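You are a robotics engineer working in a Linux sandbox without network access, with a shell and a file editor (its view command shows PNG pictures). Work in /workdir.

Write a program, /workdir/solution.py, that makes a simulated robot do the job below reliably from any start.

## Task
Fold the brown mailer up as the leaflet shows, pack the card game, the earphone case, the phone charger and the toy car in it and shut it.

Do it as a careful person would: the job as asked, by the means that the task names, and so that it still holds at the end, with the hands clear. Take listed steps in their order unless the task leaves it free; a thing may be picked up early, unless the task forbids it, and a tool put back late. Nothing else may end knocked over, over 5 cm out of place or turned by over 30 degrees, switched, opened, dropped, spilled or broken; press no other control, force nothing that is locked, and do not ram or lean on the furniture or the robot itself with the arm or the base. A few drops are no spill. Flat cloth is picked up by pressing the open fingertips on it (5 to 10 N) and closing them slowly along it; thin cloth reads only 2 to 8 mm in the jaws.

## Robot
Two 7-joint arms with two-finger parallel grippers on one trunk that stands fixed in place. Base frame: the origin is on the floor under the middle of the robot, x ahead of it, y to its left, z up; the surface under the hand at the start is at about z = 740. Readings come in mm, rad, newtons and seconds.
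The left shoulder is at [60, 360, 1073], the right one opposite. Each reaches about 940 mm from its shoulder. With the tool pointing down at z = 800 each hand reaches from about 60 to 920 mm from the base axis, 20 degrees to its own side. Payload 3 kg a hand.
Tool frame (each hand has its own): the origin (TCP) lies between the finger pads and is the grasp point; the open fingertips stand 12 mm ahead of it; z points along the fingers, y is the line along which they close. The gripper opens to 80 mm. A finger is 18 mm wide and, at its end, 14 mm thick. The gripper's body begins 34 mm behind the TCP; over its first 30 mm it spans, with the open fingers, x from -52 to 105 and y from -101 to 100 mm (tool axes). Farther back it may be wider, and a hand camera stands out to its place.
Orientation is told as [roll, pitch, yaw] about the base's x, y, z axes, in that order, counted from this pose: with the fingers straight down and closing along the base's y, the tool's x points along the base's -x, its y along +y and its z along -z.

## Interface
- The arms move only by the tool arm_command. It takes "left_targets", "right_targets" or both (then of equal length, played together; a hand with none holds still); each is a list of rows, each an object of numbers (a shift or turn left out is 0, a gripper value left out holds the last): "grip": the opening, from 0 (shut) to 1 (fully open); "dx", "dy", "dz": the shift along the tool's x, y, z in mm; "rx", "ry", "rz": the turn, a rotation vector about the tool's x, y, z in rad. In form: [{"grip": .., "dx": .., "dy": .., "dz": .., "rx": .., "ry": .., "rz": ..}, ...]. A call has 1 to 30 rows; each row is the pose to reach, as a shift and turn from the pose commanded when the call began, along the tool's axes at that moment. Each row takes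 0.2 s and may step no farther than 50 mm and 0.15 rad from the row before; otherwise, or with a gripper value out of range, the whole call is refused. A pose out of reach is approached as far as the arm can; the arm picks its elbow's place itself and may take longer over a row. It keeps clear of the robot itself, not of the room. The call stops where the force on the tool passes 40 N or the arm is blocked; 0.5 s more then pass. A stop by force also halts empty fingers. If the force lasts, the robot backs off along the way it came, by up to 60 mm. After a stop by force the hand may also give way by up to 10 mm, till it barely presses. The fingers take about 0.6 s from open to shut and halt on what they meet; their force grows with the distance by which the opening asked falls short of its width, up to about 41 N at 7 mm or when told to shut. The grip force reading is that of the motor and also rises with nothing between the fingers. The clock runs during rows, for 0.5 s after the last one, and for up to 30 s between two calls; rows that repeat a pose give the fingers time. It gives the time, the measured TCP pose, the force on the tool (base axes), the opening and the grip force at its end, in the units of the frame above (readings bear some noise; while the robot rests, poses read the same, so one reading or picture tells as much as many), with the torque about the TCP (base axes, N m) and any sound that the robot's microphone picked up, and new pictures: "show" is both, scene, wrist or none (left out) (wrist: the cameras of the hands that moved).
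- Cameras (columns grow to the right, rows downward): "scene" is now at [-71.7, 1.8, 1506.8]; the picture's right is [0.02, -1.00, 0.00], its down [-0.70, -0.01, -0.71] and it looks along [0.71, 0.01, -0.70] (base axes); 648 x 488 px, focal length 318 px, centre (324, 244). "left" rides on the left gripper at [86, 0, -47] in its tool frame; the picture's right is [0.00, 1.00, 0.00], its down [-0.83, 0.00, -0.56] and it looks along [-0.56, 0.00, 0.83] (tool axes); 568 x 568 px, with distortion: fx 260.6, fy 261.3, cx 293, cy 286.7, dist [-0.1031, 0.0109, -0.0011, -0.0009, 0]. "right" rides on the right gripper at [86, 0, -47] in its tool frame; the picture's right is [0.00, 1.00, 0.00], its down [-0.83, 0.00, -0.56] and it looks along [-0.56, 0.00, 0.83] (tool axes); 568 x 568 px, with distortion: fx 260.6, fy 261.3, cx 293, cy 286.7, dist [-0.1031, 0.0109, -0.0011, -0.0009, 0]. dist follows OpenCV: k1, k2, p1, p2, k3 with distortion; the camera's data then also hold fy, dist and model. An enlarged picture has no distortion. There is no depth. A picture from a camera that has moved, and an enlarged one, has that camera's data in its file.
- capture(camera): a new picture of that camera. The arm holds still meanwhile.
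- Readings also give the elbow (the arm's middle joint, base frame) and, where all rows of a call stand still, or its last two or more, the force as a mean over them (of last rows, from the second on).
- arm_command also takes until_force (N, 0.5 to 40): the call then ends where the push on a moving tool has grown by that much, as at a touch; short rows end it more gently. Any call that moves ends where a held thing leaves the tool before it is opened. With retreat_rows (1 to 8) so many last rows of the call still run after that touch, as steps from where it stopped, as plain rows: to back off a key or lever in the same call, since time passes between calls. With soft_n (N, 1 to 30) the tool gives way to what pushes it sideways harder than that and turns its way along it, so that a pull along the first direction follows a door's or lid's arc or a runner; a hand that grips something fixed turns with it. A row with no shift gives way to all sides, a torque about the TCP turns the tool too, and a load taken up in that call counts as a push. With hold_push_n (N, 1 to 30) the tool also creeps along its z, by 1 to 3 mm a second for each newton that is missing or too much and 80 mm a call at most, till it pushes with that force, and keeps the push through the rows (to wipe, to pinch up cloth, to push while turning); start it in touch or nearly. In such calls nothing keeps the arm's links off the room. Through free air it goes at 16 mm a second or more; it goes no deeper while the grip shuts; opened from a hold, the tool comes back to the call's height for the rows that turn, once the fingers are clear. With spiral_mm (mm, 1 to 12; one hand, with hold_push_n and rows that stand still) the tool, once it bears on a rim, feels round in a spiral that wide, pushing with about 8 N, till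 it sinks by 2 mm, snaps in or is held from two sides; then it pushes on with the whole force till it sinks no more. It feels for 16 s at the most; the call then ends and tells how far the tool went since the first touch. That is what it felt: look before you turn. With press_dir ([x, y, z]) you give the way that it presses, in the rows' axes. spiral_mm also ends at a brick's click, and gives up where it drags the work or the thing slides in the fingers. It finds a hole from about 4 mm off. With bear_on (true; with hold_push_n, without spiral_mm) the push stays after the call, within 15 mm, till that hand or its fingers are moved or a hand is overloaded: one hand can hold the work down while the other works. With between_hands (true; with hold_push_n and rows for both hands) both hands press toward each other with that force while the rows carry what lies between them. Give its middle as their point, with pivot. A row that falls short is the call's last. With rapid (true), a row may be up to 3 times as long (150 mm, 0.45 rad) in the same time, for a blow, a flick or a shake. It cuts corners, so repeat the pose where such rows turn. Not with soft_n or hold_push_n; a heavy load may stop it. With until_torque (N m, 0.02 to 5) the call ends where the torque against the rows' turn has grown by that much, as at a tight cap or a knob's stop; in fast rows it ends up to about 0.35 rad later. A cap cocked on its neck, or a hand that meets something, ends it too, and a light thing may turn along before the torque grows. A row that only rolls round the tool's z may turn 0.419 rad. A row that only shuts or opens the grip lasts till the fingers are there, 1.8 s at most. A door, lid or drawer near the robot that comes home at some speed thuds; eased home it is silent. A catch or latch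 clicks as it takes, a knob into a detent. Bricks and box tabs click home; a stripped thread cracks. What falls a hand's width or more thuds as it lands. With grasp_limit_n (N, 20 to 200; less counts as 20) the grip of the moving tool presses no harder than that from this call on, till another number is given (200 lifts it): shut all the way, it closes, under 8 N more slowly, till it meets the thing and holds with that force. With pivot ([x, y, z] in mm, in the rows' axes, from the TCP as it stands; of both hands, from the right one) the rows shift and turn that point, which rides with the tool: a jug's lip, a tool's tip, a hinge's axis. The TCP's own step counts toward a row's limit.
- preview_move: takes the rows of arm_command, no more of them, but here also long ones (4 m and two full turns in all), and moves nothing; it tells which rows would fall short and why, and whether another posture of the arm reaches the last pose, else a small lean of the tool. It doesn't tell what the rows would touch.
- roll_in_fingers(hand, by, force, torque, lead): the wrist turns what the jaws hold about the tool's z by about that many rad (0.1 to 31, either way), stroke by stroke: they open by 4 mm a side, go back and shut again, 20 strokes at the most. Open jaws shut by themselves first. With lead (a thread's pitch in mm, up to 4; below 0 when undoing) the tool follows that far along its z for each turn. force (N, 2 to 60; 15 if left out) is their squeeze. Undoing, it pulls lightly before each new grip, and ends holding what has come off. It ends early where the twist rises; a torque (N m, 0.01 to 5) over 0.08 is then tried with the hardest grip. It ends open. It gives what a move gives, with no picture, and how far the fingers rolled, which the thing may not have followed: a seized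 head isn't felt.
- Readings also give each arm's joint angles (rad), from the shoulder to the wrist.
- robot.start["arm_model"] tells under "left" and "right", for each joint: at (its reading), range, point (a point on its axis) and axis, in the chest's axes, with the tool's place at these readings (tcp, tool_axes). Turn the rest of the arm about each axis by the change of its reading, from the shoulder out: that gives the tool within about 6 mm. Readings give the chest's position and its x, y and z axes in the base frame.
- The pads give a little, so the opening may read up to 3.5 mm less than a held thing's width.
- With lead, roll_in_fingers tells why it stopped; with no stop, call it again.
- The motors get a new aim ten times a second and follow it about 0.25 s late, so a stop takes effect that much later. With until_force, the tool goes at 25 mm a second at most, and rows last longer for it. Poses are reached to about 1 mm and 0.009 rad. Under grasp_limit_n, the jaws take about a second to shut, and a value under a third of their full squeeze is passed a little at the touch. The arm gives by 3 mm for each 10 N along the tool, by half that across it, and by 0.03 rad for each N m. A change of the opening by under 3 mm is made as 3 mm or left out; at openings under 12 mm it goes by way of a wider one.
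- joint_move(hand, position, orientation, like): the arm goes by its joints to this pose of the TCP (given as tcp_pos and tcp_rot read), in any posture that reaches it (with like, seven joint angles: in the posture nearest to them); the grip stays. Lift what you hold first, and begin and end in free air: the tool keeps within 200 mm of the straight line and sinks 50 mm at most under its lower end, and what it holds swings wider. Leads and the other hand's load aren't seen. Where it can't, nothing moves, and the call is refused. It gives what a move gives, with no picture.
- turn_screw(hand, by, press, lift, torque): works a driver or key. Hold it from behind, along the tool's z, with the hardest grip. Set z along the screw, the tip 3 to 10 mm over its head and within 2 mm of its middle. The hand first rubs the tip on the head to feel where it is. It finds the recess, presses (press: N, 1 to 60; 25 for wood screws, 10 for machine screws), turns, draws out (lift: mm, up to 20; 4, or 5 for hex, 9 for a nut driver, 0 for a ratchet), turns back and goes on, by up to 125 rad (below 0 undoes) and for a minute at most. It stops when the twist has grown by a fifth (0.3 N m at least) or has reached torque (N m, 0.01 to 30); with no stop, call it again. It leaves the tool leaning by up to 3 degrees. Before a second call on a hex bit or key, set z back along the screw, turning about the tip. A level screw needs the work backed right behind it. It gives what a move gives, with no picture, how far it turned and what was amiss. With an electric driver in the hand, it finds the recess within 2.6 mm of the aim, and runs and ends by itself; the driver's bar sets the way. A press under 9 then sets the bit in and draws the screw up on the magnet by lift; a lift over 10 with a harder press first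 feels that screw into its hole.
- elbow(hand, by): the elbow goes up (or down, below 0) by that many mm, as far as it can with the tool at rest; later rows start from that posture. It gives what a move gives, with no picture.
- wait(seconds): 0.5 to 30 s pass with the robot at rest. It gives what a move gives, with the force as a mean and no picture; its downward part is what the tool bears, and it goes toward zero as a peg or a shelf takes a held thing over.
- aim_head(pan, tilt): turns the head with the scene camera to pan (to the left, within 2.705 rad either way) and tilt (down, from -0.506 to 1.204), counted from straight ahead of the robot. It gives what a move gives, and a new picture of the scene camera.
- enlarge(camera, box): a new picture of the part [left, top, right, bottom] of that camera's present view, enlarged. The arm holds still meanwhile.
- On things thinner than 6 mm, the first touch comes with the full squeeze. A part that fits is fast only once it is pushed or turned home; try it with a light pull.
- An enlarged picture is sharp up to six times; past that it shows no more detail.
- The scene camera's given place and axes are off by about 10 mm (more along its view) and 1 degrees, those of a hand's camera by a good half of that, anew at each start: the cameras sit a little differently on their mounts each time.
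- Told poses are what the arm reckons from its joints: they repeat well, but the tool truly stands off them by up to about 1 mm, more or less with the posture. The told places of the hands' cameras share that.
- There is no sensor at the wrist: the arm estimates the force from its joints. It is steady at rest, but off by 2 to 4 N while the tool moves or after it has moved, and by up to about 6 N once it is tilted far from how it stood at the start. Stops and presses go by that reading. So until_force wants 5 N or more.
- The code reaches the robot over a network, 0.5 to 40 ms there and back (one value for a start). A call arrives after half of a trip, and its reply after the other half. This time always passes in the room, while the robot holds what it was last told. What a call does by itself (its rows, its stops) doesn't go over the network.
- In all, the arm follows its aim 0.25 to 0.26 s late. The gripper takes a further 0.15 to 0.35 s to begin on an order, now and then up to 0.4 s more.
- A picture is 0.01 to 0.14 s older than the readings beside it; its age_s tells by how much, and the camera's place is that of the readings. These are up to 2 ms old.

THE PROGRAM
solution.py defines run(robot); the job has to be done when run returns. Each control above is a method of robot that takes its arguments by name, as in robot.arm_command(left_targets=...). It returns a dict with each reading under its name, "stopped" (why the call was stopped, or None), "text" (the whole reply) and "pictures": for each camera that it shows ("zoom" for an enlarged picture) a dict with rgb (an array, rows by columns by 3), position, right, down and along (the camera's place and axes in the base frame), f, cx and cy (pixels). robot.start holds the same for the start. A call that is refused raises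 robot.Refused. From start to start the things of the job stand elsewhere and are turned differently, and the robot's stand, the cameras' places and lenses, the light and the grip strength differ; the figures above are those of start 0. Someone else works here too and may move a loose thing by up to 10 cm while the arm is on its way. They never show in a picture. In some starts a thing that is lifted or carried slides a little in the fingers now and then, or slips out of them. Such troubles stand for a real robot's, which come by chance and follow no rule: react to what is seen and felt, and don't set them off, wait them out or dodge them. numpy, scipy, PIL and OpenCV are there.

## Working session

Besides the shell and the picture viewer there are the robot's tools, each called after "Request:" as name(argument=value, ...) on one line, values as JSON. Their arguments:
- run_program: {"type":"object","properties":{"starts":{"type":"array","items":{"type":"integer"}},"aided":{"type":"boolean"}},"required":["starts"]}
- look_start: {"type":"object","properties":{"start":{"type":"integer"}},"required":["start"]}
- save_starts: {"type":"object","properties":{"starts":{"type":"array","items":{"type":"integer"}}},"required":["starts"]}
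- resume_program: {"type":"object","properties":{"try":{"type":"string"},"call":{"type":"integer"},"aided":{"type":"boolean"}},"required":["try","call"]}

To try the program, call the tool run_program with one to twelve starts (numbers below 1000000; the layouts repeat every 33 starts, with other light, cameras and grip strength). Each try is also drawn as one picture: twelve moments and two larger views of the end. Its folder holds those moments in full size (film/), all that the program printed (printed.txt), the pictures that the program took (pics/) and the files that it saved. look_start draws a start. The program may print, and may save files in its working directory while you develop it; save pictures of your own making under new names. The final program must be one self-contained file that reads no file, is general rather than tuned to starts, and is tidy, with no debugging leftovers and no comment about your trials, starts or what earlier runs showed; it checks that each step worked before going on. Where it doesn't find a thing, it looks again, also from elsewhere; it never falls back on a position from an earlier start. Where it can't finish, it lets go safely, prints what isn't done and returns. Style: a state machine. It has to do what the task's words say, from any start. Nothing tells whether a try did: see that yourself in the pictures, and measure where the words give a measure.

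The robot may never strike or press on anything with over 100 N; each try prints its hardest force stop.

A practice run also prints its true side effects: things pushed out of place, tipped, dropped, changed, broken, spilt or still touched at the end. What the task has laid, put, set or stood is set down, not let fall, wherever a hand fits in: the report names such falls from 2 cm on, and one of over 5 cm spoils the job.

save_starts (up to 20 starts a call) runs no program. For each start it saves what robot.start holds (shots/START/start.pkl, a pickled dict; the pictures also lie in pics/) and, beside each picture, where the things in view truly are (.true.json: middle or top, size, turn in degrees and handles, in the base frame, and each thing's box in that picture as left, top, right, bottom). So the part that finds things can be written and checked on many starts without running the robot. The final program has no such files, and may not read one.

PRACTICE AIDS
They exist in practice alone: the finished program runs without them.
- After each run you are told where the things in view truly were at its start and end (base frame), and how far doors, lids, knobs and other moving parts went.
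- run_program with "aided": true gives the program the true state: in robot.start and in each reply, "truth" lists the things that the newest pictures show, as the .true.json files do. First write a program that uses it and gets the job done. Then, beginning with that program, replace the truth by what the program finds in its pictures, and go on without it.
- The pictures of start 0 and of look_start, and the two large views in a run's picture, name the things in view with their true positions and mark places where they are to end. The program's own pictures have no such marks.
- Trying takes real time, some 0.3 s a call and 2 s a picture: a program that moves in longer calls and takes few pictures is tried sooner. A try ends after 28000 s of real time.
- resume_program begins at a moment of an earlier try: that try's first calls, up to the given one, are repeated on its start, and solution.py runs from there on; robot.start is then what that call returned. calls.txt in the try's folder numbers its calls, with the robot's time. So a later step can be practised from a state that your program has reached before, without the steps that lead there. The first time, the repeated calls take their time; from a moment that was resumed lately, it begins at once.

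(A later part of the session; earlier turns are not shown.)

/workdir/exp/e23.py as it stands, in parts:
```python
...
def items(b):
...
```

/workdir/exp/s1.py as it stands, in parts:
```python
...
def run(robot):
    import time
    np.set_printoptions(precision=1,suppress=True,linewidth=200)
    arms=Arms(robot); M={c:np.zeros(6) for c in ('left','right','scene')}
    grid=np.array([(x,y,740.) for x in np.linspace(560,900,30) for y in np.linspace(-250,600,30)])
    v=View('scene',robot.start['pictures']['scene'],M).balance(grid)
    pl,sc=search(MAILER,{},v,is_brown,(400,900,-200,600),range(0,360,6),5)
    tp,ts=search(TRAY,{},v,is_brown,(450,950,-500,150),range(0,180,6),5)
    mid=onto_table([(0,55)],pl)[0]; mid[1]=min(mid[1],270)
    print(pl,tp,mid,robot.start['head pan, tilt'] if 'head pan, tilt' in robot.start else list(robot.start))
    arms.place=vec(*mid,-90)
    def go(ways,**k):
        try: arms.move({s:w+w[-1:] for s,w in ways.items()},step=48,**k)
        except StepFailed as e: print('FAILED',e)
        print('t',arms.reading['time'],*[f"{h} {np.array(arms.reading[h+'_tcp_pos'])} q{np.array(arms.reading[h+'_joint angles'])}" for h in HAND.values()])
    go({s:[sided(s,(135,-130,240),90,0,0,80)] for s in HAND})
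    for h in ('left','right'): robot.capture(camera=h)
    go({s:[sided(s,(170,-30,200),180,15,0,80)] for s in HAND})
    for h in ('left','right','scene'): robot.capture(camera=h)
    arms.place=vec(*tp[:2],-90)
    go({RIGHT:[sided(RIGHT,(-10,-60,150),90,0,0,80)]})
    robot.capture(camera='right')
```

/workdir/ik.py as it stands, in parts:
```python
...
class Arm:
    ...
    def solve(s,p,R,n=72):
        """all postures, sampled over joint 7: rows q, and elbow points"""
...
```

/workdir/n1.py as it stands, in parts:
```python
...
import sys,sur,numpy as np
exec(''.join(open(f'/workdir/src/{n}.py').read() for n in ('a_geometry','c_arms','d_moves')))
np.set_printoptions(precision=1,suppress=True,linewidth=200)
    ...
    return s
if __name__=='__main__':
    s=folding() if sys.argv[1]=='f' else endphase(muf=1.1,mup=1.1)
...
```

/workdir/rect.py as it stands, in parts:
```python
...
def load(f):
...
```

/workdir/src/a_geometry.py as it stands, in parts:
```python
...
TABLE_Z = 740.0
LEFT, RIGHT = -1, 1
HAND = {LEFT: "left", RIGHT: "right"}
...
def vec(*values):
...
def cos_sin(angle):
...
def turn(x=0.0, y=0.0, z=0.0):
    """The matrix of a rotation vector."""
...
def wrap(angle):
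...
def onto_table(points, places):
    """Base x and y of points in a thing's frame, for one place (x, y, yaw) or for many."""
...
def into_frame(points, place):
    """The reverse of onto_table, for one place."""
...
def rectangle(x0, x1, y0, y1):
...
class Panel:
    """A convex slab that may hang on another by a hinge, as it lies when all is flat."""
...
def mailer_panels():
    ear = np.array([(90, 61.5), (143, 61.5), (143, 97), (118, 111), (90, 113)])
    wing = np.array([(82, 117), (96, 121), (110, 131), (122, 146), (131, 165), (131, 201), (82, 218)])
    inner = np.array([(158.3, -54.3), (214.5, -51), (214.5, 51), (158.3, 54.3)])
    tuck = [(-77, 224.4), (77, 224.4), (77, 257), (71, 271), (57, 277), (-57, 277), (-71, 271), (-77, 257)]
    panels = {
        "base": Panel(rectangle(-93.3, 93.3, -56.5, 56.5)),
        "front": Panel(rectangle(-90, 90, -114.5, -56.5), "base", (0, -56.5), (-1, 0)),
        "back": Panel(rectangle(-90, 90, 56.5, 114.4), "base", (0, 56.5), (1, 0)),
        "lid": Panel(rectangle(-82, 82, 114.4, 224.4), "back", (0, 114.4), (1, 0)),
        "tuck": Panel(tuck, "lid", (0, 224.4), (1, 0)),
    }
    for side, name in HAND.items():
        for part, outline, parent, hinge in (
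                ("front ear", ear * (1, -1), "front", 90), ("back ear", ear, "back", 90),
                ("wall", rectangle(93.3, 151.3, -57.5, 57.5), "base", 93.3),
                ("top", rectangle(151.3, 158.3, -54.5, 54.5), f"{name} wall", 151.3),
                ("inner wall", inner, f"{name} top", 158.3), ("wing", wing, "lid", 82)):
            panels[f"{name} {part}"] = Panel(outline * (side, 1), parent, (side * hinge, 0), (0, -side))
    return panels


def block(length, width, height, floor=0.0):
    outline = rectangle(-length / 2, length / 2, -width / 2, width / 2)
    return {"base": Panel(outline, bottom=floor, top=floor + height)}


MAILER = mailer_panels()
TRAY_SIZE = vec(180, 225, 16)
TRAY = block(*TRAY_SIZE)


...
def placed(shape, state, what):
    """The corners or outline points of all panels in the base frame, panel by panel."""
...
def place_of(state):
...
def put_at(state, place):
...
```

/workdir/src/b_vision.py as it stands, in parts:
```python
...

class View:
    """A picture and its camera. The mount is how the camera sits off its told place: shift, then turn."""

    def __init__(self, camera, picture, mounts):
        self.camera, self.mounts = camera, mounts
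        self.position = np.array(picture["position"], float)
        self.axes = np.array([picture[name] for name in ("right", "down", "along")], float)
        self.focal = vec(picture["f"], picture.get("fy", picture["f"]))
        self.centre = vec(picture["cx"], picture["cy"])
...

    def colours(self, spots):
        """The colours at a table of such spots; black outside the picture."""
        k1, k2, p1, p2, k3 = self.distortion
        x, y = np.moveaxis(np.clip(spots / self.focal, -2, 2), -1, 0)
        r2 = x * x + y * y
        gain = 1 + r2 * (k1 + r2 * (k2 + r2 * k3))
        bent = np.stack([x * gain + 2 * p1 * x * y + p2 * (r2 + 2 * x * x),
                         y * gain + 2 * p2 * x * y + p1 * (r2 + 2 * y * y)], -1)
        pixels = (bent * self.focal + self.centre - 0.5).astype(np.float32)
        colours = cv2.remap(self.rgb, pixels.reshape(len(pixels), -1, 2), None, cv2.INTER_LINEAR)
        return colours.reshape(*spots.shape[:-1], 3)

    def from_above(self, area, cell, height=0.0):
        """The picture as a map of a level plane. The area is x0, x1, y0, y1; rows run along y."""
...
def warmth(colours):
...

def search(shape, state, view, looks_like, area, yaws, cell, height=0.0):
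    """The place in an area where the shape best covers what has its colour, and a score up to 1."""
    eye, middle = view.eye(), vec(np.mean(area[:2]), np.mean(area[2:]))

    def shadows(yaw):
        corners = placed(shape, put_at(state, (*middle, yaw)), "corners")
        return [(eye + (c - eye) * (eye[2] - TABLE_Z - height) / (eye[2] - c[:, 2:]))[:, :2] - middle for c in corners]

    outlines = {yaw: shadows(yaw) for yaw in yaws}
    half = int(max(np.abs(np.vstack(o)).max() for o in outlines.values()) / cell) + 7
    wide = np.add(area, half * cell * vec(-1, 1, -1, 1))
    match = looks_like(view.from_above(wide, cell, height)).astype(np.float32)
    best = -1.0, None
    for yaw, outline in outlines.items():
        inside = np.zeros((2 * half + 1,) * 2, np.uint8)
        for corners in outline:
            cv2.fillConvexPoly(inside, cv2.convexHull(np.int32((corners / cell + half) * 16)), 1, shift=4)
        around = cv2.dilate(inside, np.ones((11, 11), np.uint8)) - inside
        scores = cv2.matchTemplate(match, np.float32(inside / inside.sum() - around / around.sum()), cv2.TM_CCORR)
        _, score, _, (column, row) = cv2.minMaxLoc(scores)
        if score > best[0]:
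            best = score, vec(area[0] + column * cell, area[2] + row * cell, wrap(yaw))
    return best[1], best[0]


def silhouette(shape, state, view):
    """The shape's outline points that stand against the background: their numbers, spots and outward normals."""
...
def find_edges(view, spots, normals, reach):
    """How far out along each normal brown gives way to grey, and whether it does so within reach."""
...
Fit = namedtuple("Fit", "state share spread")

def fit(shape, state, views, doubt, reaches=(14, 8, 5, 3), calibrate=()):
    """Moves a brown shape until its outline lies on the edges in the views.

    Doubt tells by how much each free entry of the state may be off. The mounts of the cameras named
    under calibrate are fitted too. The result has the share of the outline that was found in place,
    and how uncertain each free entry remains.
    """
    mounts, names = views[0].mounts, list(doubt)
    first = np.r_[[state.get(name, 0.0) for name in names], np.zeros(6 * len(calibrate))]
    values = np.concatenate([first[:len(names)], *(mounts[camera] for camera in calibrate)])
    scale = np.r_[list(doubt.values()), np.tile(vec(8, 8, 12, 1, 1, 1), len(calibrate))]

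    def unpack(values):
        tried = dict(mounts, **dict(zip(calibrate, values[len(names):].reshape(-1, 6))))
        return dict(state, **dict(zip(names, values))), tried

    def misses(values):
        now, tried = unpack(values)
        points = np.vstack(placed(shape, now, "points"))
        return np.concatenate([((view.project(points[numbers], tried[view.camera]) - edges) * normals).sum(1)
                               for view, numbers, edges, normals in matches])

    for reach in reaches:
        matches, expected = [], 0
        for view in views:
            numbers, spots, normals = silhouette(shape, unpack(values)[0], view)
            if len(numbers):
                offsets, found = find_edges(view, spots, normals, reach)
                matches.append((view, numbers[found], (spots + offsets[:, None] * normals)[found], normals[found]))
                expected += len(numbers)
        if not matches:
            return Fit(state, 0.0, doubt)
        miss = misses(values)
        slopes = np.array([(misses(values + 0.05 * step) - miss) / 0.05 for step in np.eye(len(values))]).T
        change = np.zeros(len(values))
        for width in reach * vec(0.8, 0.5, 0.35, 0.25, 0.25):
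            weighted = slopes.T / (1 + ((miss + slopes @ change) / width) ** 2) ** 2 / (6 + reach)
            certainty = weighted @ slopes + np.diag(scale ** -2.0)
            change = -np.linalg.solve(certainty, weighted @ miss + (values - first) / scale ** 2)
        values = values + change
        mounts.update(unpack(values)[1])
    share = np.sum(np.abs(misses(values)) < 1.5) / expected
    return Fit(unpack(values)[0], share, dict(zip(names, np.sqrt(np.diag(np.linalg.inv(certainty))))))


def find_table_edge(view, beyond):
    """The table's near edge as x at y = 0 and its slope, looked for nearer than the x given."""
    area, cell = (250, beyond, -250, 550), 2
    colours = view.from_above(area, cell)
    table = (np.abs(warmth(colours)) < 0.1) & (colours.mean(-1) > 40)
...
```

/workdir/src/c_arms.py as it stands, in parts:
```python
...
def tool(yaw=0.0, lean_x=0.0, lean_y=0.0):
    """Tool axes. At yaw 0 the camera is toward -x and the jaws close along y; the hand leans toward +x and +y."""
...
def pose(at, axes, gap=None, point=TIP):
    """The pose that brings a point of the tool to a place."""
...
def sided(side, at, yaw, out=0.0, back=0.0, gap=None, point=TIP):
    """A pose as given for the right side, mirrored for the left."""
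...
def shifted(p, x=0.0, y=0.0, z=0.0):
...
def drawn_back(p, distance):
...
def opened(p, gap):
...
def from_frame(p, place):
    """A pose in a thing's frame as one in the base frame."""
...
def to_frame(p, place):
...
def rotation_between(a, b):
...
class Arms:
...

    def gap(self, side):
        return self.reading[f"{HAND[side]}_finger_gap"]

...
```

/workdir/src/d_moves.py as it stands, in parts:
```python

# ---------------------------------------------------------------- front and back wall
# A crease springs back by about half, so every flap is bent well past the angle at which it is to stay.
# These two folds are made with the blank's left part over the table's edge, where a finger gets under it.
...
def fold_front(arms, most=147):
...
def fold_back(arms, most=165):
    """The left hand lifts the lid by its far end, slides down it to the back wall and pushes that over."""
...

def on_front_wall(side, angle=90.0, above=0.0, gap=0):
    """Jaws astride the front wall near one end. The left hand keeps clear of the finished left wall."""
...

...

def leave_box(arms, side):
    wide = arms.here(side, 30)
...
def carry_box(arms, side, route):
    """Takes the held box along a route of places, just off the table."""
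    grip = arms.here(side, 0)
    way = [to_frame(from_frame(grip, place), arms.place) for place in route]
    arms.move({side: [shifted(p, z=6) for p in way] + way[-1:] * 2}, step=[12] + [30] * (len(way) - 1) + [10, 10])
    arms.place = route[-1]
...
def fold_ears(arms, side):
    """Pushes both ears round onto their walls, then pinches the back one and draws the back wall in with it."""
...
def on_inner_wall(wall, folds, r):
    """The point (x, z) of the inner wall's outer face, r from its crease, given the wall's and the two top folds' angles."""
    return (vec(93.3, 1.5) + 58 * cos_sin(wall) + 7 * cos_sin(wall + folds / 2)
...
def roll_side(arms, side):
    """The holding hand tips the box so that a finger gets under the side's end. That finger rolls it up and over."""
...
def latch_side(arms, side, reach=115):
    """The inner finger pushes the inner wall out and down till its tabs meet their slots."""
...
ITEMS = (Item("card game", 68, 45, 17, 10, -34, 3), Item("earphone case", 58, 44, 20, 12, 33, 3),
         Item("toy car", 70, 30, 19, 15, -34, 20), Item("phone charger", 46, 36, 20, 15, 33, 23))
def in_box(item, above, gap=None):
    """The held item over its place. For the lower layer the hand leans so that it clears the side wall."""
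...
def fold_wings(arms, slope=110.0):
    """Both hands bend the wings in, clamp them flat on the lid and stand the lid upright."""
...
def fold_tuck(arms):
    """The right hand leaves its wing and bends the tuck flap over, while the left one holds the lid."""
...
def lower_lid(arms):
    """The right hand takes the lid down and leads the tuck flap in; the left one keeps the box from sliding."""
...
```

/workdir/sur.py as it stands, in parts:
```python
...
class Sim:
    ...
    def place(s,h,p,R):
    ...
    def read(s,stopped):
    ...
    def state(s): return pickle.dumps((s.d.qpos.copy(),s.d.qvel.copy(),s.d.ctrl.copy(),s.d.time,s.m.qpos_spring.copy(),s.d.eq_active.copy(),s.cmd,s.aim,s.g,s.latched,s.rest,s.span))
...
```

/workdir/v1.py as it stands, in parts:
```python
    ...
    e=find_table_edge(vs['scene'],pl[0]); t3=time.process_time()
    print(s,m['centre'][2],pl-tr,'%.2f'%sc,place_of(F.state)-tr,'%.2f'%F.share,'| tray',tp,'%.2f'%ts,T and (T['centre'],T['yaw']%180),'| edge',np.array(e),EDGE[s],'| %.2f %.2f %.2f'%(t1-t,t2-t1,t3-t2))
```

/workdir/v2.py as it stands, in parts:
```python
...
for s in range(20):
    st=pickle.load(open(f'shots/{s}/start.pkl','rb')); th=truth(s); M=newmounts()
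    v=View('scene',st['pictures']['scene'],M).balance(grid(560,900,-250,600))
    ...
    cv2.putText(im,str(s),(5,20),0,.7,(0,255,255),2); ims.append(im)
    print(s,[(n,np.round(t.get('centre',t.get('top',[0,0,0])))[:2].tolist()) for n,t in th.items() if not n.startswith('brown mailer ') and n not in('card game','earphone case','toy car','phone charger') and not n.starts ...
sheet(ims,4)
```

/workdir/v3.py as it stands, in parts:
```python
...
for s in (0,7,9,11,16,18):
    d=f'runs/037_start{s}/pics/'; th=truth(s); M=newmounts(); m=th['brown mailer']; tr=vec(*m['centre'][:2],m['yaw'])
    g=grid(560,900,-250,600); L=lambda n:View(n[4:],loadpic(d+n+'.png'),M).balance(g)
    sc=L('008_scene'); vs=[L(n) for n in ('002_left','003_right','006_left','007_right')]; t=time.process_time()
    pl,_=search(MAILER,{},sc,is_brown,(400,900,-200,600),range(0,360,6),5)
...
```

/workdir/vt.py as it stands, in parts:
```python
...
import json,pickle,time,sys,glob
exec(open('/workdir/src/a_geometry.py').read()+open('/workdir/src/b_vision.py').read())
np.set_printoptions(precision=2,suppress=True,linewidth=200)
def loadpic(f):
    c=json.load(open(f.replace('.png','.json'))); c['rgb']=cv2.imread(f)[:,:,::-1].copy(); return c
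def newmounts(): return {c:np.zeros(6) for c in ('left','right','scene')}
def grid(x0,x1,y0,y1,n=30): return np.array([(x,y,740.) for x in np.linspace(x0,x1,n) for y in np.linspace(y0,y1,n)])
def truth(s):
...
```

View /workdir/pics/m.png

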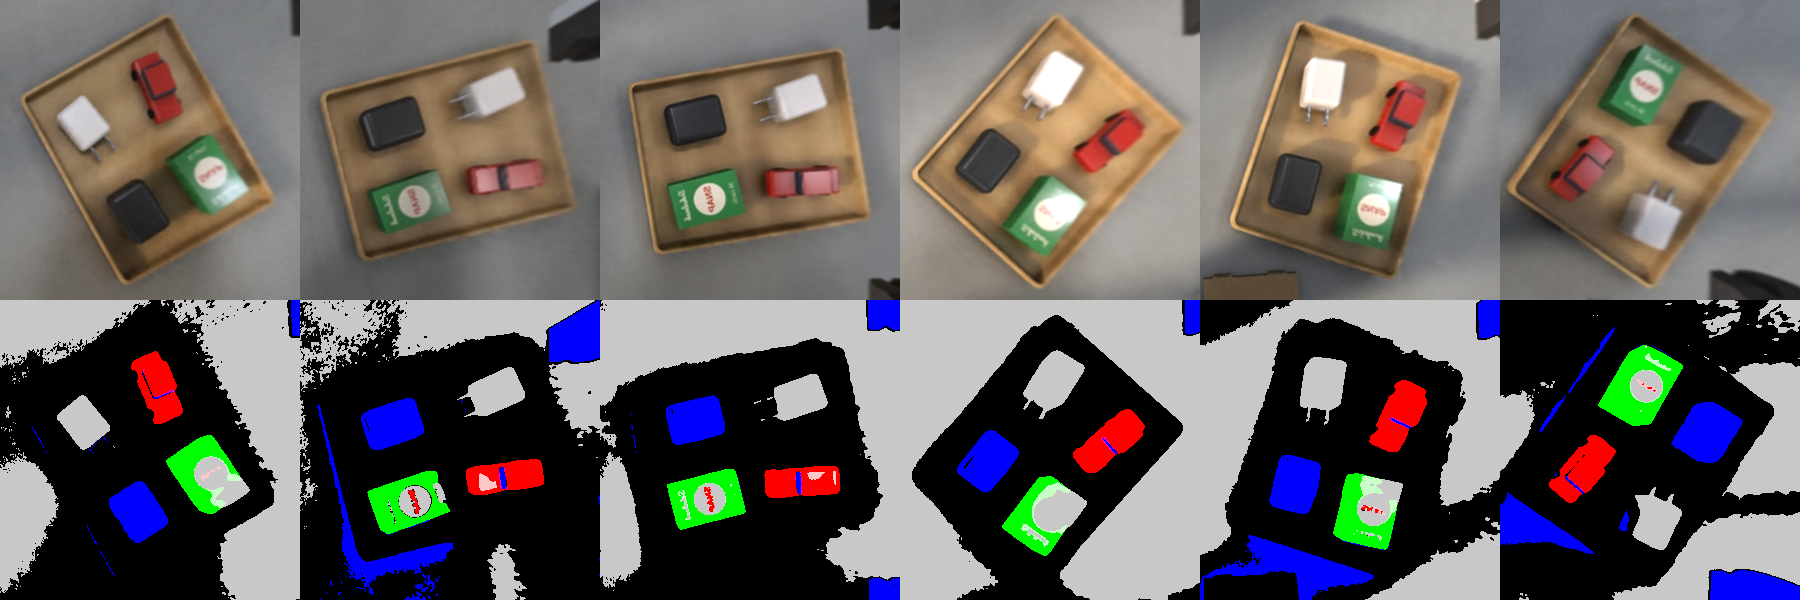

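```bash
cd /workdir && python - <<'E'
import re
p='src/a_geometry.py'; s=open(p).read()
old=s[s.index('def block('):s.index('MAILER = mailer_panels()')]
s=s.replace(old,'''def block(length, width, height, floor=0.0, bevel=0.0):
    def slab(inset, rise, parent):
        x, y = length / 2 - inset, width / 2 - inset
        corners = np.float32(np.vstack([rectangle(-x, x, bevel - y, y - bevel), rectangle(bevel - x, x - bevel, -y, y)]))
        return Panel(cv2.convexHull(corners)[:, 0], parent, bottom=floor + rise, top=floor + height - rise)

    return {"base": slab(0, bevel, None), "core": slab(bevel, 0, "base")}


''')
s=s.replace("TRAY = block(*TRAY_SIZE)","TRAY = block(*TRAY_SIZE)\nTRAY_FLOOR = 5.0")
open(p,'w').write(s)
p='src/b_vision.py'; s=open(p).read()
old=s[s.index('class View:'):s.index('    def colours(self')]
s=s.replace(old,'''class Camera:
    """What is learnt about a camera: how it sits off its told place (shift, then turn), and its colour gains."""

    def __init__(self, name):
        self.name, self.mount, self.gains = name, np.zeros(6), np.ones(3, np.float32)


class View:
    """One picture of a camera. Of a hand's picture only the part above the fingers is used."""

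    def __init__(self, camera, picture):
        self.camera = camera
        self.position = np.array(picture["position"], float)
        self.axes = np.array([picture[name] for name in ("right", "down", "along")], float)
        self.focal = vec(picture["f"], picture.get("fy", picture["f"]))
        self.centre = vec(picture["cx"], picture["cy"])
        self.distortion = vec(0, 0, 0, 0, 0) if picture.get("dist") is None else vec(*picture["dist"])
        self.rgb = cv2.GaussianBlur(np.asarray(picture["rgb"], np.float32), (0, 0), 0.7)
        if camera.name != "scene":
            self.rgb = self.rgb[:int(self.centre[1] + 0.26 * self.focal[1])]

    def balance(self, area):
        """Sets the camera's gains so that the table, which fills most of the area, is grey and 100 bright."""
        colours = self.from_above(area, 15).reshape(-1, 3)
        colours = colours[colours.min(1) > 20]
        if len(colours) > 30:
            colours = colours[warmth(colours) <= np.percentile(warmth(colours), 60)]
            tint = np.median(colours / colours.mean(1, keepdims=True), 0)
            self.camera.gains *= 100 / (tint * np.median(colours.mean(1)))

    def eye(self):
        return self.position + self.camera.mount[:3] @ self.axes

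    def project(self, points):
        """Where points lie in the picture, in pixels from its centre and without distortion."""
        local = (points - self.eye()) @ self.axes.T @ turn(*self.camera.mount[3:])
        return local[..., :2] / np.maximum(local[..., 2:], 10) * self.focal

''')
s=s.replace("        return colours.reshape(*spots.shape[:-1], 3)","        return colours.reshape(*spots.shape[:-1], 3) * self.camera.gains")
s=s.replace('''def search(shape''','''def is_green(colours):
    red, green, blue = np.moveaxis(colours, -1, 0)
    return (green > 1.15 * red) & (green > 1.04 * blue)


def is_red(colours):
    red, green, blue = np.moveaxis(colours, -1, 0)
    return (red > 1.25 * green) & (green - blue < 0.3 * (red - blue)) & (red > 50)


def blackness(colours):
    return np.clip((105 - colours.max(-1)) / 45, 0, 1) * (np.abs(warmth(colours)) < 0.15) * colours.any(-1)


def whiteness(colours):
    return np.clip((colours.min(-1) - 75) / 55, 0, 1) * (np.abs(warmth(colours)) < 0.18)


def around(point, distance):
    return point[0] - distance, point[0] + distance, point[1] - distance, point[1] + distance


def search(shape''')
s=s.replace("around = cv2.dilate(inside, np.ones((11, 11), np.uint8)) - inside","ring = cv2.dilate(inside, np.ones((11, 11), np.uint8)) - inside").replace("inside / inside.sum() - around / around.sum()","inside / inside.sum() - ring / ring.sum()")
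old=s[s.index('def fit('):s.index('def find_table_edge')]
s=s.replace(old,'''def fit(shape, state, views, doubt, reaches=(14, 8, 5, 3), calibrate=()):
    """Moves a brown shape until its outline lies on the edges in the views.

    Doubt tells by how much each free entry of the state may be off. The mounts of the cameras under
    calibrate are fitted too. The result has the share of the outline that was found in place, and
    how uncertain each free entry remains.
    """
    names = list(doubt)
    first = np.r_[[state.get(name, 0.0) for name in names], np.zeros(6 * len(calibrate))]
    values = np.concatenate([first[:len(names)], *(camera.mount for camera in calibrate)])
    scale = np.r_[list(doubt.values()), np.tile(vec(8, 8, 12, 1, 1, 1), len(calibrate))]

    def apply(values):
        for camera, mount in zip(calibrate, values[len(names):].reshape(-1, 6)):
            camera.mount = mount
        return dict(state, **dict(zip(names, values)))

    def misses(values):
        points = np.vstack(placed(shape, apply(values), "points"))
        return np.concatenate([((view.project(points[numbers]) - edges) * normals).sum(1)
                               for view, numbers, edges, normals in matches])

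    for reach in reaches:
        matches, expected = [], 0
        for view in views:
            numbers, spots, normals = silhouette(shape, apply(values), view)
            if len(numbers):
                offsets, found = find_edges(view, spots, normals, reach)
                matches.append((view, numbers[found], (spots + offsets[:, None] * normals)[found], normals[found]))
                expected += len(numbers)
        if not matches:
            return Fit(state, 0.0, doubt)
        miss = misses(values)
        slopes = np.array([(misses(values + 0.05 * step) - miss) / 0.05 for step in np.eye(len(values))]).T
        change = np.zeros(len(values))
        for width in reach * vec(0.8, 0.5, 0.35, 0.25, 0.25):
            weighted = slopes.T / (1 + ((miss + slopes @ change) / width) ** 2) ** 2 / (6 + reach)
            certainty = weighted @ slopes + np.diag(scale ** -2.0)
            change = -np.linalg.solve(certainty, weighted @ miss + (values - first) / scale ** 2)
        values = values + change
    share = np.sum(np.abs(misses(values)) < 1.5) / expected
    return Fit(apply(values), share, dict(zip(names, np.sqrt(np.diag(np.linalg.inv(certainty))))))


''')
open(p,'w').write(s)
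p='vt.py'; s=open(p).read()
s=s.replace("def newmounts(): return {c:np.zeros(6) for c in ('left','right','scene')}","def newcams(): return {c:Camera(c) for c in ('left','right','scene')}")
open(p,'w').write(s)
E
cat > v4.py <<'E'
from vt import *
IT={'card game':(68,45,17,0,is_green,90),'earphone case':(58,44,20,4.5,blackness,0),'toy car':(70,30,16,3,is_red,0),'phone charger':(46,36,20,2.5,whiteness,0)}
for s in (0,7,9,11,16,18):
    d=f'runs/037_start{s}/pics/'; th=truth(s); C=newcams(); m=th['brown mailer']; tr=vec(*m['centre'][:2],m['yaw'])
    L=lambda n:View(C[n[4:]],loadpic(d+n+'.png'))
    vs=[L(n) for n in ('002_left','003_right','006_left','007_right')]
    for v in vs[:2]: v.balance((tr[0]-100,tr[0]+220,tr[1]-450,tr[1]+450))
    F=fit(MAILER,put_at({},tr),vs,dict(x=20,y=20,yaw=5),(16,10,6,4,3,3),(C['left'],C['right']))
    v=L('010_right'); c=np.mean([th[n]['centre'][:2] for n in IT],0); area=around(c,220)
    tp,ts=search(TRAY,{},v,is_brown,area,range(0,180,3),3,12); print(s,place_of(F.state)-tr,C['right'].gains,'   tray',tp[:2]-c,ts,*[search(TRAY,{},w,is_brown,around(c,80),range(0,180,4),4,12)[0][:2]-c for w in vs[1:2]])
    for n,(l,w,h,bv,col,dy) in IT.items():
        t=time.process_time(); sh=block(l,w,h,5,bv); p,q=search(sh,{},v,col,area,range(0,180,10),2.5,5+h)
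        p2,q2=search(sh,{},v,col,around(p,6),p[2]+np.arange(-12,13,2),.8,5+h)
        T=th[n]; pl=vec(*T['centre'][:2],T['yaw']+dy)
        print('   ',n,'%.2f %.2f'%(q,q2),into_frame(p2,pl),'%.0f'%(wrap(2*(p2[2]-pl[2]))/2),'%.2f'%(time.process_time()-t),end='')
    print()
E
python v4.py
```

```text
0 [0.74 0.31 0.49] [0.75 0.77 0.83]    tray [-4. -1.] 0.6916057467460632 [28.  4.]
    card game 0.58 0.60 [-0.35  0.97] 0 0.04    earphone case 0.76 0.82 [-2.77  1.06] -3 0.04    toy car 0.83 0.85 [-0.23 -0.86] -1 0.04    phone charger 0.76 0.86 [-9.14 -0.07] -1 0.04
7 [ 0.14  0.11 -0.05] [0.78 0.79 0.88]    tray [ 2. -1.] 0.5774417519569397 [0. 0.]
    card game 0.60 0.65 [-0.38  1.25] 1 0.05    earphone case 0.76 0.83 [-1.02  1.35] 2 0.05    toy car 0.50 0.52 [12.41  0.43] 2 0.05    phone charger 0.74 0.75 [-11.3    0.66] -2 0.05
9 [ 0.97 -0.43  0.25] [0.97 0.98 1.09]    tray [2. 2.] 0.7422654032707214 [-12.   0.]
    card game 0.65 0.72 [0.91 0.28] 0 0.04    earphone case 0.75 0.84 [-2.1   1.31] -1 0.04    toy car 0.82 0.85 [ 1.06 -0.19] 1 0.04    phone charger 0.81 0.81 [-9.61 -0.51] -1 0.04
11 [1.12 0.96 0.16] [0.88 0.83 0.88]    tray [2. 2.] 0.5842037200927734 [-8.  0.]
    card game 0.53 0.58 [ 0.97 -0.04] -1 0.05    earphone case 0.73 0.83 [-1.43 -0.21] 8 0.05    toy car 0.43 0.42 [ 2.19 -0.72] 4 0.04    phone charger 0.82 0.88 [-10.63  -0.97] 0 0.04
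16 [ 0.53  0.26 -0.63] [0.93 0.99 1.15]    tray [-1. -1.] 0.6707590818405151 [ 0. -4.]
    card game 0.64 0.66 [0.33 1.52] -2 0.04    earphone case 0.78 0.86 [0.58 0.41] -5 0.04    toy car 0.86 0.85 [ 0.08 -0.65] 1 0.04    phone charger 0.85 0.91 [-8.92  1.56] -1 0.04
18 [ 0.07 -0.4   0.16] [0.69 0.66 0.69]    tray [-4.  2.] 0.4309614300727844 [-4.  0.]
    card game 0.56 0.58 [ 0.25 -0.66] 0 0.05    earphone case 0.43 0.39 [-179.7  -111.99] -87 0.05    toy car 0.77 0.84 [-0.5   1.03] -1 0.04    phone charger 0.33 0.34 [-9.11 -4.75] -67 0.04
```

```bash
cd /workdir && cat > v5.py <<'E'
from vt import *
import pickle
LAY=[]
for s in range(20):
    st=pickle.load(open(f'shots/{s}/start.pkl','rb')); th=truth(s); C=newcams(); v=View(C['scene'],st['pictures']['scene']); v.balance((560,900,-250,600))
    m=th['brown mailer']; tr=vec(*m['centre'][:2],m['yaw']); it=[th[n] for n in ('card game','earphone case','phone charger','toy car')]
    c=np.mean([t['centre'][:2] for t in it],0); ty=it[0]['yaw']+5
    pl,sc=search(MAILER,{},v,is_brown,(400,900,-200,600),range(0,360,6),5)
    d=pl[:2]-tr[:2]; C['scene'].mount[:3]=v.axes@vec(-d[0],-d[1],0)
    F=fit(MAILER,put_at({},tr),[v],dict(x=.1),(6,4,3,3),(C['scene'],))
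    tp,ts=search(TRAY,{},v,is_brown,(450,950,-500,150),range(0,180,4),4,12); e=find_table_edge(v,tr[0]+20)
    print(s,'%.2f'%F.share,C['scene'].mount,'| tray',tp[:2]-c,'%.0f'%(wrap(2*(tp[2]-ty))/2),'%.2f'%ts,'| edge',np.array(e)*(1,57))
    LAY.append(dict(edge=e[0]+e[1]*200,tray=vec(*c,ty),m=tr,items={t['name']:vec(*t['centre'][:2],t['yaw']) for t in it}))
pickle.dump(LAY,open('lay.pkl','wb'))
E
python v5.py
```

```text
0 0.84 [ 1.76  4.94 -1.8  -1.27  0.67  0.59] | tray [-0.5  -2.75] 1 0.71 | edge [526.   0.]
1 1.00 [-0.83  1.36  4.41 -0.76 -0.19 -0.44] | tray [2.25 3.  ] 2 0.71 | edge [426.   0.]
2 0.99 [ 0.89 -2.8   7.87  0.78  0.13  0.14] | tray [ 5. -4.] -1 0.70 | edge [428.    -0.34]
3 0.90 [ 3.65 -2.07 -8.93  0.26  0.65  0.05] | tray [-3.  0.] 2 0.68 | edge [426.     0.51]
4 0.99 [ 0.7  -0.67 -4.99  0.   -0.29  0.53] | tray [7.5  0.75] 0 0.74 | edge [428.    -0.51]
5 1.00 [ 0.28  0.75  1.68 -0.17  0.46  1.19] | tray [-3.   -2.75] 1 0.71 | edge [428.    -0.17]
6 0.93 [ 1.26 -0.24 -4.28  0.45  0.5  -0.14] | tray [-2.5 -3.5] 1 0.67 | edge [478.   0.]
7 0.59 [ 1.88  1.47 -5.08 -0.07  0.52 -0.15] | tray [2.25 1.5 ] 0 0.74 | edge [528.   0.]
8 0.79 [-0.03  1.57 -9.86 -0.29 -0.12  0.41] | tray [5.25 0.5 ] -1 0.69 | edge [480.    -0.85]
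9 0.85 [-0.66  3.51 -3.67 -0.91 -0.32 -0.38] | tray [ 0.25 -0.25] -1 0.69 | edge [476.     0.17]
10 0.92 [-4.42 -0.6   5.16 -0.22 -0.66  0.49] | tray [ 3.5  -3.25] 1 0.64 | edge [474.   0.]
11 0.90 [  2.8    0.95 -10.27   0.23   0.42   0.19] | tray [0.75 0.5 ] -2 0.73 | edge [428.   0.]
12 0.91 [-1.83 -0.86 -2.71  0.7  -0.26  0.74] | tray [-0.5 -1.5] -2 0.71 | edge [428.   0.]
13 0.99 [-1.85 -0.72  9.18 -0.07 -0.12 -0.85] | tray [-0.5  -5.25] -2 0.65 | edge [472.     0.68]
14 0.90 [-0.72  0.96 -5.79  0.39 -0.78  0.44] | tray [ 7.   -6.75] 1 0.68 | edge [430.    -0.68]
15 0.87 [-0.52  2.3   5.3  -0.7  -0.08  0.68] | tray [ 2.5  -6.75] 1 0.67 | edge [430.    -0.51]
16 0.99 [ 1.44  1.57  1.02 -0.47  0.45  0.36] | tray [ 3.75 -0.75] 1 0.68 | edge [416.    -0.34]
17 0.94 [ 0.32  1.22 -4.22 -0.3   0.28  0.19] | tray [-3.    0.25] -1 0.67 | edge [428.   0.]
18 0.98 [-1.35 -2.85 -2.92  2.07 -0.67 -0.15] | tray [-2.25 -3.75] 1 0.68 | edge [414.   0.]
19 0.75 [-0.3  -3.03  5.    0.59 -0.09 -0.02] | tray [-1.   -2.75] 2 0.70 | edge [426.    -0.17]
```

```bash
cd /workdir && python - <<'E'
p='src/d_moves.py'; s=open(p).read()
old=s[s.index('def on_front_wall'):s.index('def leave_box')]
s=s.replace(old,'''def on_front_wall(side, x, angle=90.0, above=0.0, gap=0):
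    """Jaws astride the front wall, x from its middle."""
    c, s = cos_sin(angle)
    r = 41 + above
    return sided(side, (x + 0.55 * above, -56.5 - r * c, 1.5 + r * s), 180, 31, angle - 90, gap)


def take_box(arms, side, x, angle=90.0):
    way = [on_front_wall(side, x, angle, above, 36) for above in (90, 50, 0)]
    way += [on_front_wall(side, x, angle)] * 3 + [on_front_wall(side, x)]
    arms.move({side: way}, step=(40, 40, 20, 10, 10, 10, 10))


''')
s=s.replace('''
# ---------------------------------------------------------------- front and back wall''','''
# ---------------------------------------------------------------- sliding the flat blank

def drag_tips(place, sides, yaw):
    """Shut fingers that bear on the blank with one corner, side by side when the blank has the yaw given."""
    lean = 18 if place[0] < 540 else -18
    across = turn(z=-yaw)
    tips = {}
    for side in sides:
        axes = across @ tool(180 - 90 * side, lean)
        at = vec(15, 30, 0.3) + across @ vec(0, -100 * side * (len(sides) - 1), 0)
        tips[side] = pose(at, axes, 0, (0, 14 * np.sign(-axes[2, 1]), 12))
    return tips


def drag_blank(arms, tips, route):
    arms.move({side: [shifted(tip, z=z) for z in (70, 9, 0)] for side, tip in tips.items()}, step=(45, 30, 5))
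    arms.move({side: arms.along(tip, route) for side, tip in tips.items()}, step=14)
    arms.place = route[-1]
    arms.move({side: [shifted(tip, z=z) for z in (0, 12, 70)] for side, tip in tips.items()}, step=(10, 10, 40))


# ---------------------------------------------------------------- front and back wall''',1)
s=s.replace('''    grip = arms.here(side, 0)
    way = [to_frame(from_frame(grip, place), arms.place) for place in route]
''','''    way = arms.along(arms.here(side, 0), route)
''')
open(p,'w').write(s)
p='src/c_arms.py'; s=open(p).read()
s=s.replace('''    def gap(self, side):''','''    def along(self, p, route):
        """The way of a pose that rides with the frame along a route of places."""
        return [to_frame(from_frame(p, place), self.place) for place in route]

    def gap(self, side):''')
open(p,'w').write(s)
E
cat > src/e_plan.py <<'E'


# ---------------------------------------------------------------- where to work

SHOULDER = {side: vec(60, -360 * side, 1073 - TABLE_Z) for side in HAND}
HAND_CORNERS = np.array([(x, y, z) for x in (-21, 21) for y in (-100, -50, 50, 100) for z in (-34, -90)]
                        + [(x, y, 12) for x in (-9, 9) for y in (-14, 14)] + [(105, 0, -50), (-53, 0, -45)], float)
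TRAY_TOP = 32.0


class Rehearsal:
    """Stands in for the arms and notes the poses of a step without moving anything."""

    def __init__(self):
        self.poses = {side: [] for side in HAND}

    def move(self, ways, **_):
        for side, way in ways.items():
            self.poses[side] += way

    def here(self, side, gap=None):
        return opened(self.poses[side][-1], gap)

    def wait(self, seconds):
        pass


def overreach(side, poses, places):
    """For each place of the frame, by how much the farthest pose lies beyond the arm's easy reach."""
    places = np.asarray(places, float).reshape(-1, 3)
    c, s = cos_sin(places[:, 2])
    x, y = (SHOULDER[side][:2] - places[:, :2]).T
    shoulders = np.stack([c * x + s * y, c * y - s * x, np.full(len(c), SHOULDER[side][2])], 1)
    wrists, fingers = np.array([(drawn_back(p, 210).position, p.axes[:, 2]) for p in poses]).swapaxes(0, 1)
    offsets = shoulders[:, None] - wrists
    along = (offsets * fingers).sum(-1)
    aside = np.sqrt(np.maximum((offsets ** 2).sum(-1) - along ** 2, 0))
    return np.hypot(along, aside - 88).max(1) - 685


def within_reach(side, p, place):
    """The pose, drawn toward its shoulder as far as is needed to reach it."""
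    toward = into_frame(SHOULDER[side], place) - p.position[:2]
    for _ in range(3):
        p = shifted(p, *max(overreach(side, [p], place)[0] + 10, 0) * toward / np.linalg.norm(toward))
    return p


def low_points(state, poses):
    """Where the mailer and the hands come low enough to meet the tray."""
    points = np.vstack(placed(MAILER, put_at(state, (0, 0, 0)), "points")) - (0, 0, TABLE_Z)
    points = np.vstack([points] + [p.position + HAND_CORNERS @ p.axes.T for way in poses.values() for p in way])
    points = points[points[:, 2] < TRAY_TOP, :2]
    return points[np.unique(np.round(points / 16), axis=0, return_index=True)[1]]


def trouble(places, points, poses, tray):
    """For each place, how much too near the tray and how much out of reach the work would be."""
    outside = np.abs(into_frame(onto_table(points, places), tray)) - TRAY_SIZE[:2] / 2
    clearance = (np.linalg.norm(outside.clip(0), axis=-1) + outside.max(-1).clip(None, 0)).min(-1)
    return (22 - clearance).clip(0) + sum(overreach(side, way, places).clip(0) for side, way in poses.items() if way)


def combinations(*ranges):
    return np.stack(np.meshgrid(*ranges), -1).reshape(-1, len(ranges)).astype(float)


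def choose_station(state, poses, tray, places, ideal):
    """Of the places, the one nearest to the ideal where the hands can work."""
    cost = (trouble(places, low_points(state, poses), poses, tray) / 4) ** 2
    cost += (((places - ideal) / (40, 150, 12)) ** 2).sum(1)
    cost += 2 * (np.abs(places - place_of(state)).max(1) > 0)
    return places[cost.argmin()]


def choose_route(state, poses, tray, goal, edge):
    """A bent line of places from the mailer's to the goal, as short as tray, reach and table's edge allow."""
    start, points = place_of(state), low_points(state, poses)
    change = vec(*(goal - start)[:2], wrap(goal[2] - start[2]))
    parts = np.linspace(0, 1, 13)[1:, None]
    bends = combinations(range(-80, 81, 20), range(-60, 181, 20), [0])
    routes = start + parts * change + np.sin(np.pi * parts) * bends[:, None]
    cost = (trouble(routes.reshape(-1, 3), points, poses, tray).reshape(len(routes), -1) ** 2).mean(1)
    cost += ((edge + 25 - routes[..., 0].min(1)).clip(0)) ** 2 + np.linalg.norm(bends, axis=1) / 10
    return routes[cost.argmin()]
E
cat > p3.py <<'E'
import pickle,sys,time,ik
exec(''.join(open(f'/workdir/src/{n}.py').read() for n in ('a_geometry','b_vision','c_arms','d_moves','e_plan')))
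np.set_printoptions(precision=0,suppress=True,linewidth=200)
LAY=pickle.load(open('lay.pkl','rb'))
for L in LAY: L['edge']=min((428,478,528),key=lambda e:abs(e-L['edge']))
def thin(ws,d=40,a=.3):
    out=[]
    for p in ws:
        if all(np.linalg.norm(p.position-q.position)>d or np.linalg.norm(rotation_between(p,q))>a for q in out): out.append(p)
    return out
def margin(poses,places):
    return '/'.join('%.1f'%min(ik.ARM[HAND[s]].margin(*from_frame(p,pl)[:2])[0] for p in thin(w) for pl in np.reshape(places,(-1,3))) for s,w in poses.items() if w)
def reh(f): r=Rehearsal(); f(r); return r.poses
def sidework(side,x):
    def f(r): take_box(r,-side,x); fold_ears(r,side); roll_side(r,side); latch_side(r,side)
    return reh(f)
def endwork(r):
    r.move({RIGHT:[in_box(i,a) for i in ITEMS for a in (0,85)]}); fold_wings(r); fold_tuck(r); lower_lid(r)
A=reh(lambda r:(fold_front(r),fold_back(r))); E=reh(endwork)
UP={'front':90,'back':90,'lid':-20}
def done(side): return {f'{HAND[side]} {k}':v for k,v in (('front ear',90),('back ear',90),('wall',90),('top',82),('inner wall',98))}
if __name__=='__main__':
  for i,L in enumerate(LAY):
    e,tray=L['edge'],L['tray']; st=put_at({},L['m']); t=time.process_time(); out=[]
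    def rep(tag,st,poses,pl): out.append(f"{tag}{pl} tr{trouble(pl[None],low_points(st,poses),poses,tray)[0]:.0f} m{margin(poses,pl)}")
    def rt(st,poses,pl):
        r=choose_route(st,poses,tray,pl,e); out.append(f"~{trouble(r,low_points(st,poses),poses,tray).max():.0f} {margin(poses,r[::3])}")
    pl=choose_station(st,A,tray,combinations([e+33],range(0,400,10),[2]),(e+33,120,2)); rep('A',st,A,pl); st=put_at(UP,pl)
    first=RIGHT if overreach(RIGHT,[on_front_wall(RIGHT,69)],pl)[0]<0 else LEFT
    out.append(HAND[first]+margin(reh(lambda r:take_box(r,first,69)),pl))
    for holder,x in ((first,69),(-first,57)):
        W=sidework(-holder,x); P=np.vstack([combinations(range(e+60,e+160,10),range(0,400,10),range(-140,-55,5)),place_of(st)])
        P=P[onto_table(MAILER['base'].outline,P)[...,0].min(1)>e+4]
        pl=choose_station(st,W,tray,P,(570,100,-90-6*holder)); rt(st,{holder:[on_front_wall(holder,x)]},pl); rep(HAND[-holder][0].upper(),st,W,pl); st=put_at(dict(st,**done(-holder)),pl)
    P=np.vstack([combinations(range(e+60,e+160,10),range(0,400,10),range(-140,-55,5)),place_of(st)]); P=P[onto_table(MAILER['base'].outline,P)[...,0].min(1)>e+14]
    pl=choose_station(st,E,tray,P,(570,100,-92)); rt(st,{holder:[on_front_wall(holder,x)]},pl); rep('E',st,E,pl)
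    print(i,e,tray,' | '.join(out),flush=True)
E
python p3.py
```

```text
0 528 [ 690. -213.  -29.] A[561. 120.   2.] tr0 m0.8/0.9 | left0.4 | ~0 -0.0 | R[598. 230. -90.] tr0 m1.2/0.6 | ~0 0.9 | L[598. 230. -90.] tr0 m0.7/0.9 | ~0 0.9 | E[608. 120. -95.] tr71 m-1.0/0.4
1 428 [ 652. -155.  118.] A[461. 120.   2.] tr0 m0.4/0.1 | right0.4 | ~0 0.8 | L[568. 160. -95.] tr0 m0.8/1.0 | ~0 1.1 | R[558. 280. -90.] tr0 m1.1/0.6 | ~0 1.1 | E[548. 140. -90.] tr0 m0.5/0.7
2 428 [ 653. -224.   45.] A[461. 120.   2.] tr0 m0.4/0.1 | right0.4 | ~0 0.9 | L[568. 120. -95.] tr0 m0.7/1.0 | ~0 1.1 | R[558. 240. -90.] tr0 m1.1/0.7 | ~0 1.1 | E[548. 140. -90.] tr0 m0.5/0.7
3 428 [ 709. -308. -146.] A[461. 120.   2.] tr0 m0.4/0.1 | right0.4 | ~0 0.8 | L[568. 100. -95.] tr0 m0.7/0.8 | ~0 1.2 | R[568. 100. -95.] tr1 m1.2/0.2 | ~0 1.1 | E[548. 140. -90.] tr0 m0.5/0.7
4 428 [ 706. -169.  136.] A[461. 120.   2.] tr0 m0.4/0.1 | right0.4 | ~0 0.8 | L[568. 100. -95.] tr0 m0.7/0.8 | ~0 1.1 | R[558. 240. -85.] tr1 m1.0/0.6 | ~0 1.1 | E[548. 140. -90.] tr0 m0.5/0.7
5 428 [ 641. -105.  -93.] A[461. 130.   2.] tr0 m0.4/0.1 | right0.4 | ~0 0.7 | L[568. 230. -95.] tr0 m0.3/0.9 | ~0 1.1 | R[528. 310. -95.] tr1 m1.1/0.3 | ~0 1.1 | E[548. 140. -90.] tr0 m0.5/0.7
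6 478 [ 712. -252.  -41.] A[511. 120.   2.] tr0 m0.7/0.3 | left0.3 | ~0 -0.1 | R[568. 170. -85.] tr0 m1.1/0.8 | ~0 1.0 | L[568. 170. -85.] tr0 m0.6/1.0 | ~0 1.0 | E[558. 170. -90.] tr1 m0.5/0.5
7 528 [792.  26.  76.] A[561. 260.   2.] tr7 m0.9/0.4 | left0.1 | ~28 -0.1 | R[598.  60. -95.] tr8 m1.2/0.7 | ~2 0.9 | L[598. 100. -95.] tr0 m0.6/0.9 | ~1 0.9 | E[608. 130. -95.] tr74 m-1.0/0.4
8 478 [ 657. -140. -131.] A[511. 130.   2.] tr0 m0.7/0.3 | left0.3 | ~0 -0.1 | R[548. 310. -90.] tr5 m1.1/0.4 | ~0 0.9 | L[568. 120. -95.] tr0 m0.7/0.8 | ~0 0.9 | E[558. 170. -90.] tr1 m0.5/0.5
9 478 [746. -96.  81.] A[511. 140.   2.] tr0 m0.7/0.3 | left0.3 | ~0 -0.1 | R[548. 240. -95.] tr0 m1.1/0.2 | ~0 1.0 | L[548. 240. -95.] tr0 m0.2/1.0 | ~0 0.9 | E[558. 170. -90.] tr1 m0.5/0.5
10 478 [670.  -5. 155.] A[511. 270.   2.] tr0 m0.9/0.6 | left-0.0 | ~0 -0.2 | R[ 588.  260. -130.] tr5 m1.1/0.2 | ~0 0.7 | L[558. 220. -95.] tr0 m0.3/0.9 | ~12 0.9 | E[558. 190. -95.] tr15 m0.5/0.5
11 428 [ 729. -232.   42.] A[461. 120.   2.] tr0 m0.4/0.1 | right0.4 | ~0 0.8 | L[568. 100. -95.] tr0 m0.7/0.8 | ~0 1.1 | R[568. 190. -85.] tr1 m1.1/0.7 | ~0 1.1 | E[548. 140. -90.] tr0 m0.5/0.7
12 428 [ 646. -122.   98.] A[461. 120.   2.] tr0 m0.4/0.1 | right0.4 | ~1 0.8 | L[568. 200. -95.] tr0 m0.3/0.9 | ~0 1.2 | R[ 548.  290. -100.] tr1 m1.2/0.2 | ~0 1.1 | E[548. 140. -90.] tr0 m0.5/0.7
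13 478 [ 626. -131.  134.] A[511. 140.   2.] tr0 m0.7/0.3 | left0.3 | ~0 -0.1 | R[ 558.  300. -100.] tr4 m1.2/0.3 | ~0 0.8 | L[ 558.  300. -100.] tr0 m0.9/0.8 | ~0 0.9 | E[558. 170. -90.] tr1 m0.5/0.5
14 428 [ 611. -185.  -37.] A[461. 120.   2.] tr0 m0.4/0.1 | right0.4 | ~3 0.8 | L[ 568.  170. -100.] tr0 m0.9/0.9 | ~0 1.1 | R[548. 290. -90.] tr0 m1.1/0.6 | ~0 1.1 | E[548. 140. -90.] tr0 m0.5/0.7
15 428 [ 596. -165.   -5.] A[461. 120.   2.] tr0 m0.4/0.1 | right0.4 | ~1 0.8 | L[568. 190. -95.] tr0 m0.8/1.0 | ~0 1.1 | R[ 538.  280. -100.] tr0 m1.2/0.2 | ~0 1.1 | E[548. 140. -90.] tr0 m0.5/0.7
16 428 [646.  -3.  19.] A[461. 230.   2.] tr0 m0.6/0.2 | left0.0 | ~0 -0.2 | R[ 528.  300. -115.] tr0 m1.2/0.2 | ~0 0.7 | L[558. 220. -95.] tr0 m0.3/0.9 | ~0 0.9 | E[528. 210. -90.] tr1 m0.8/0.5
17 428 [ 733. -180. -171.] A[461. 120.   2.] tr0 m0.4/0.1 | right0.4 | ~3 0.8 | L[568. 100. -95.] tr0 m0.7/0.8 | ~2 1.1 | R[558. 230. -85.] tr0 m1.0/0.8 | ~0 1.1 | E[548. 140. -90.] tr0 m0.5/0.7
18 428 [ 712. -144. -145.] A[461. 120.   2.] tr0 m0.4/0.1 | right0.4 | ~1 0.8 | L[568. 150. -95.] tr1 m0.7/0.9 | ~0 1.1 | R[568. 280. -90.] tr0 m1.1/0.5 | ~0 1.1 | E[548. 140. -90.] tr0 m0.5/0.7
19 428 [ 603. -225.  -10.] A[461. 120.   2.] tr0 m0.4/0.1 | right0.4 | ~0 0.8 | L[568. 140. -95.] tr0 m0.7/0.9 | ~0 1.1 | R[578. 260. -80.] tr0 m1.1/0.5 | ~0 1.1 | E[548. 140. -90.] tr0 m0.5/0.7
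```

```bash
cd /workdir && cat > p4.py <<'E'
from p3 import *
for pl in (vec(600,130,-90),vec(612,160,-80),vec(612,130,-100)):
  print(pl)
  for s,w in E.items():
    for p in thin(w,25,.2):
        o=overreach(s,[p],pl)[0]; m,q=ik.ARM[HAND[s]].margin(*from_frame(p,pl)[:2])
        if o>0 or m<.35: print('  ',HAND[s],p.position,'o%.0f m%.2f'%(o,m),None if q is None else np.round(q,1).tolist())
E
python p4.py
```

```text
[600. 130. -90.]
   left [-112.  155.  131.] o22 m0.23 [-0.0, 1.1, 0.3, 0.9, -0.0, 1.6, -2.3]
   left [  0. 144.  86.] o52 m-1.00 None
   left [ 0. 89. 52.] o1 m0.47 [0.2, 1.1, 0.1, 1.1, 0.1, 1.5, -2.8]
   left [  0. 129. 116.] o37 m-1.00 None
   right [ -3. 106. 246.] o12 m0.35 [0.3, 1.0, 0.5, 1.0, 0.0, 1.1, -1.0]
[612. 160. -80.]
   left [-112.  155.  131.] o0 m0.48 [-0.2, 1.0, 0.3, 1.1, -0.0, 1.5, -2.2]
   left [  0. 144.  86.] o42 m-1.00 None
   left [  0. 129. 116.] o28 m0.14 [0.2, 1.2, 0.1, 0.8, 0.1, 1.7, -2.8]
   right [-33.   2.  22.] o2 m0.45 [0.8, 1.1, 0.0, 1.1, 0.1, 0.9, 0.5]
   right [172.  89. 149.] o33 m0.01 [0.2, 1.3, 0.6, 0.6, -0.1, 1.5, -1.2]
   right [118.  84. 135.] o39 m-1.00 None
   right [117.  76. 138.] o12 m0.36 [0.2, 1.1, 0.5, 1.0, 0.1, 1.2, -1.0]
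   right [ 85. 106. 246.] o30 m0.09 [0.4, 1.1, 0.3, 0.7, 0.1, 1.3, -1.2]
   right [ -3. 106. 246.] o61 m-1.00 None
   right [ -3.  92. 224.] o46 m-1.00 None
   right [ -3.  61. 210.] o34 m-0.07 [0.5, 1.2, 0.5, 0.6, -0.0, 1.4, -1.1]
   right [ -3.  47. 188.] o32 m0.03 [0.4, 1.2, 0.5, 0.7, 0.1, 1.4, -1.1]
   right [ -3.  31. 162.] o10 m0.37 [0.3, 1.1, 0.5, 1.0, -0.0, 1.2, -1.1]
[ 612.  130. -100.]
   left [-112.  155.  131.] o63 m-1.00 None
   left [  0. 144.  86.] o73 m-1.00 None
   left [ 0. 89. 52.] o21 m0.25 [0.4, 1.2, -0.0, 0.9, 0.1, 1.6, -3.0]
   left [  0. 129. 116.] o58 m-1.00 None
```

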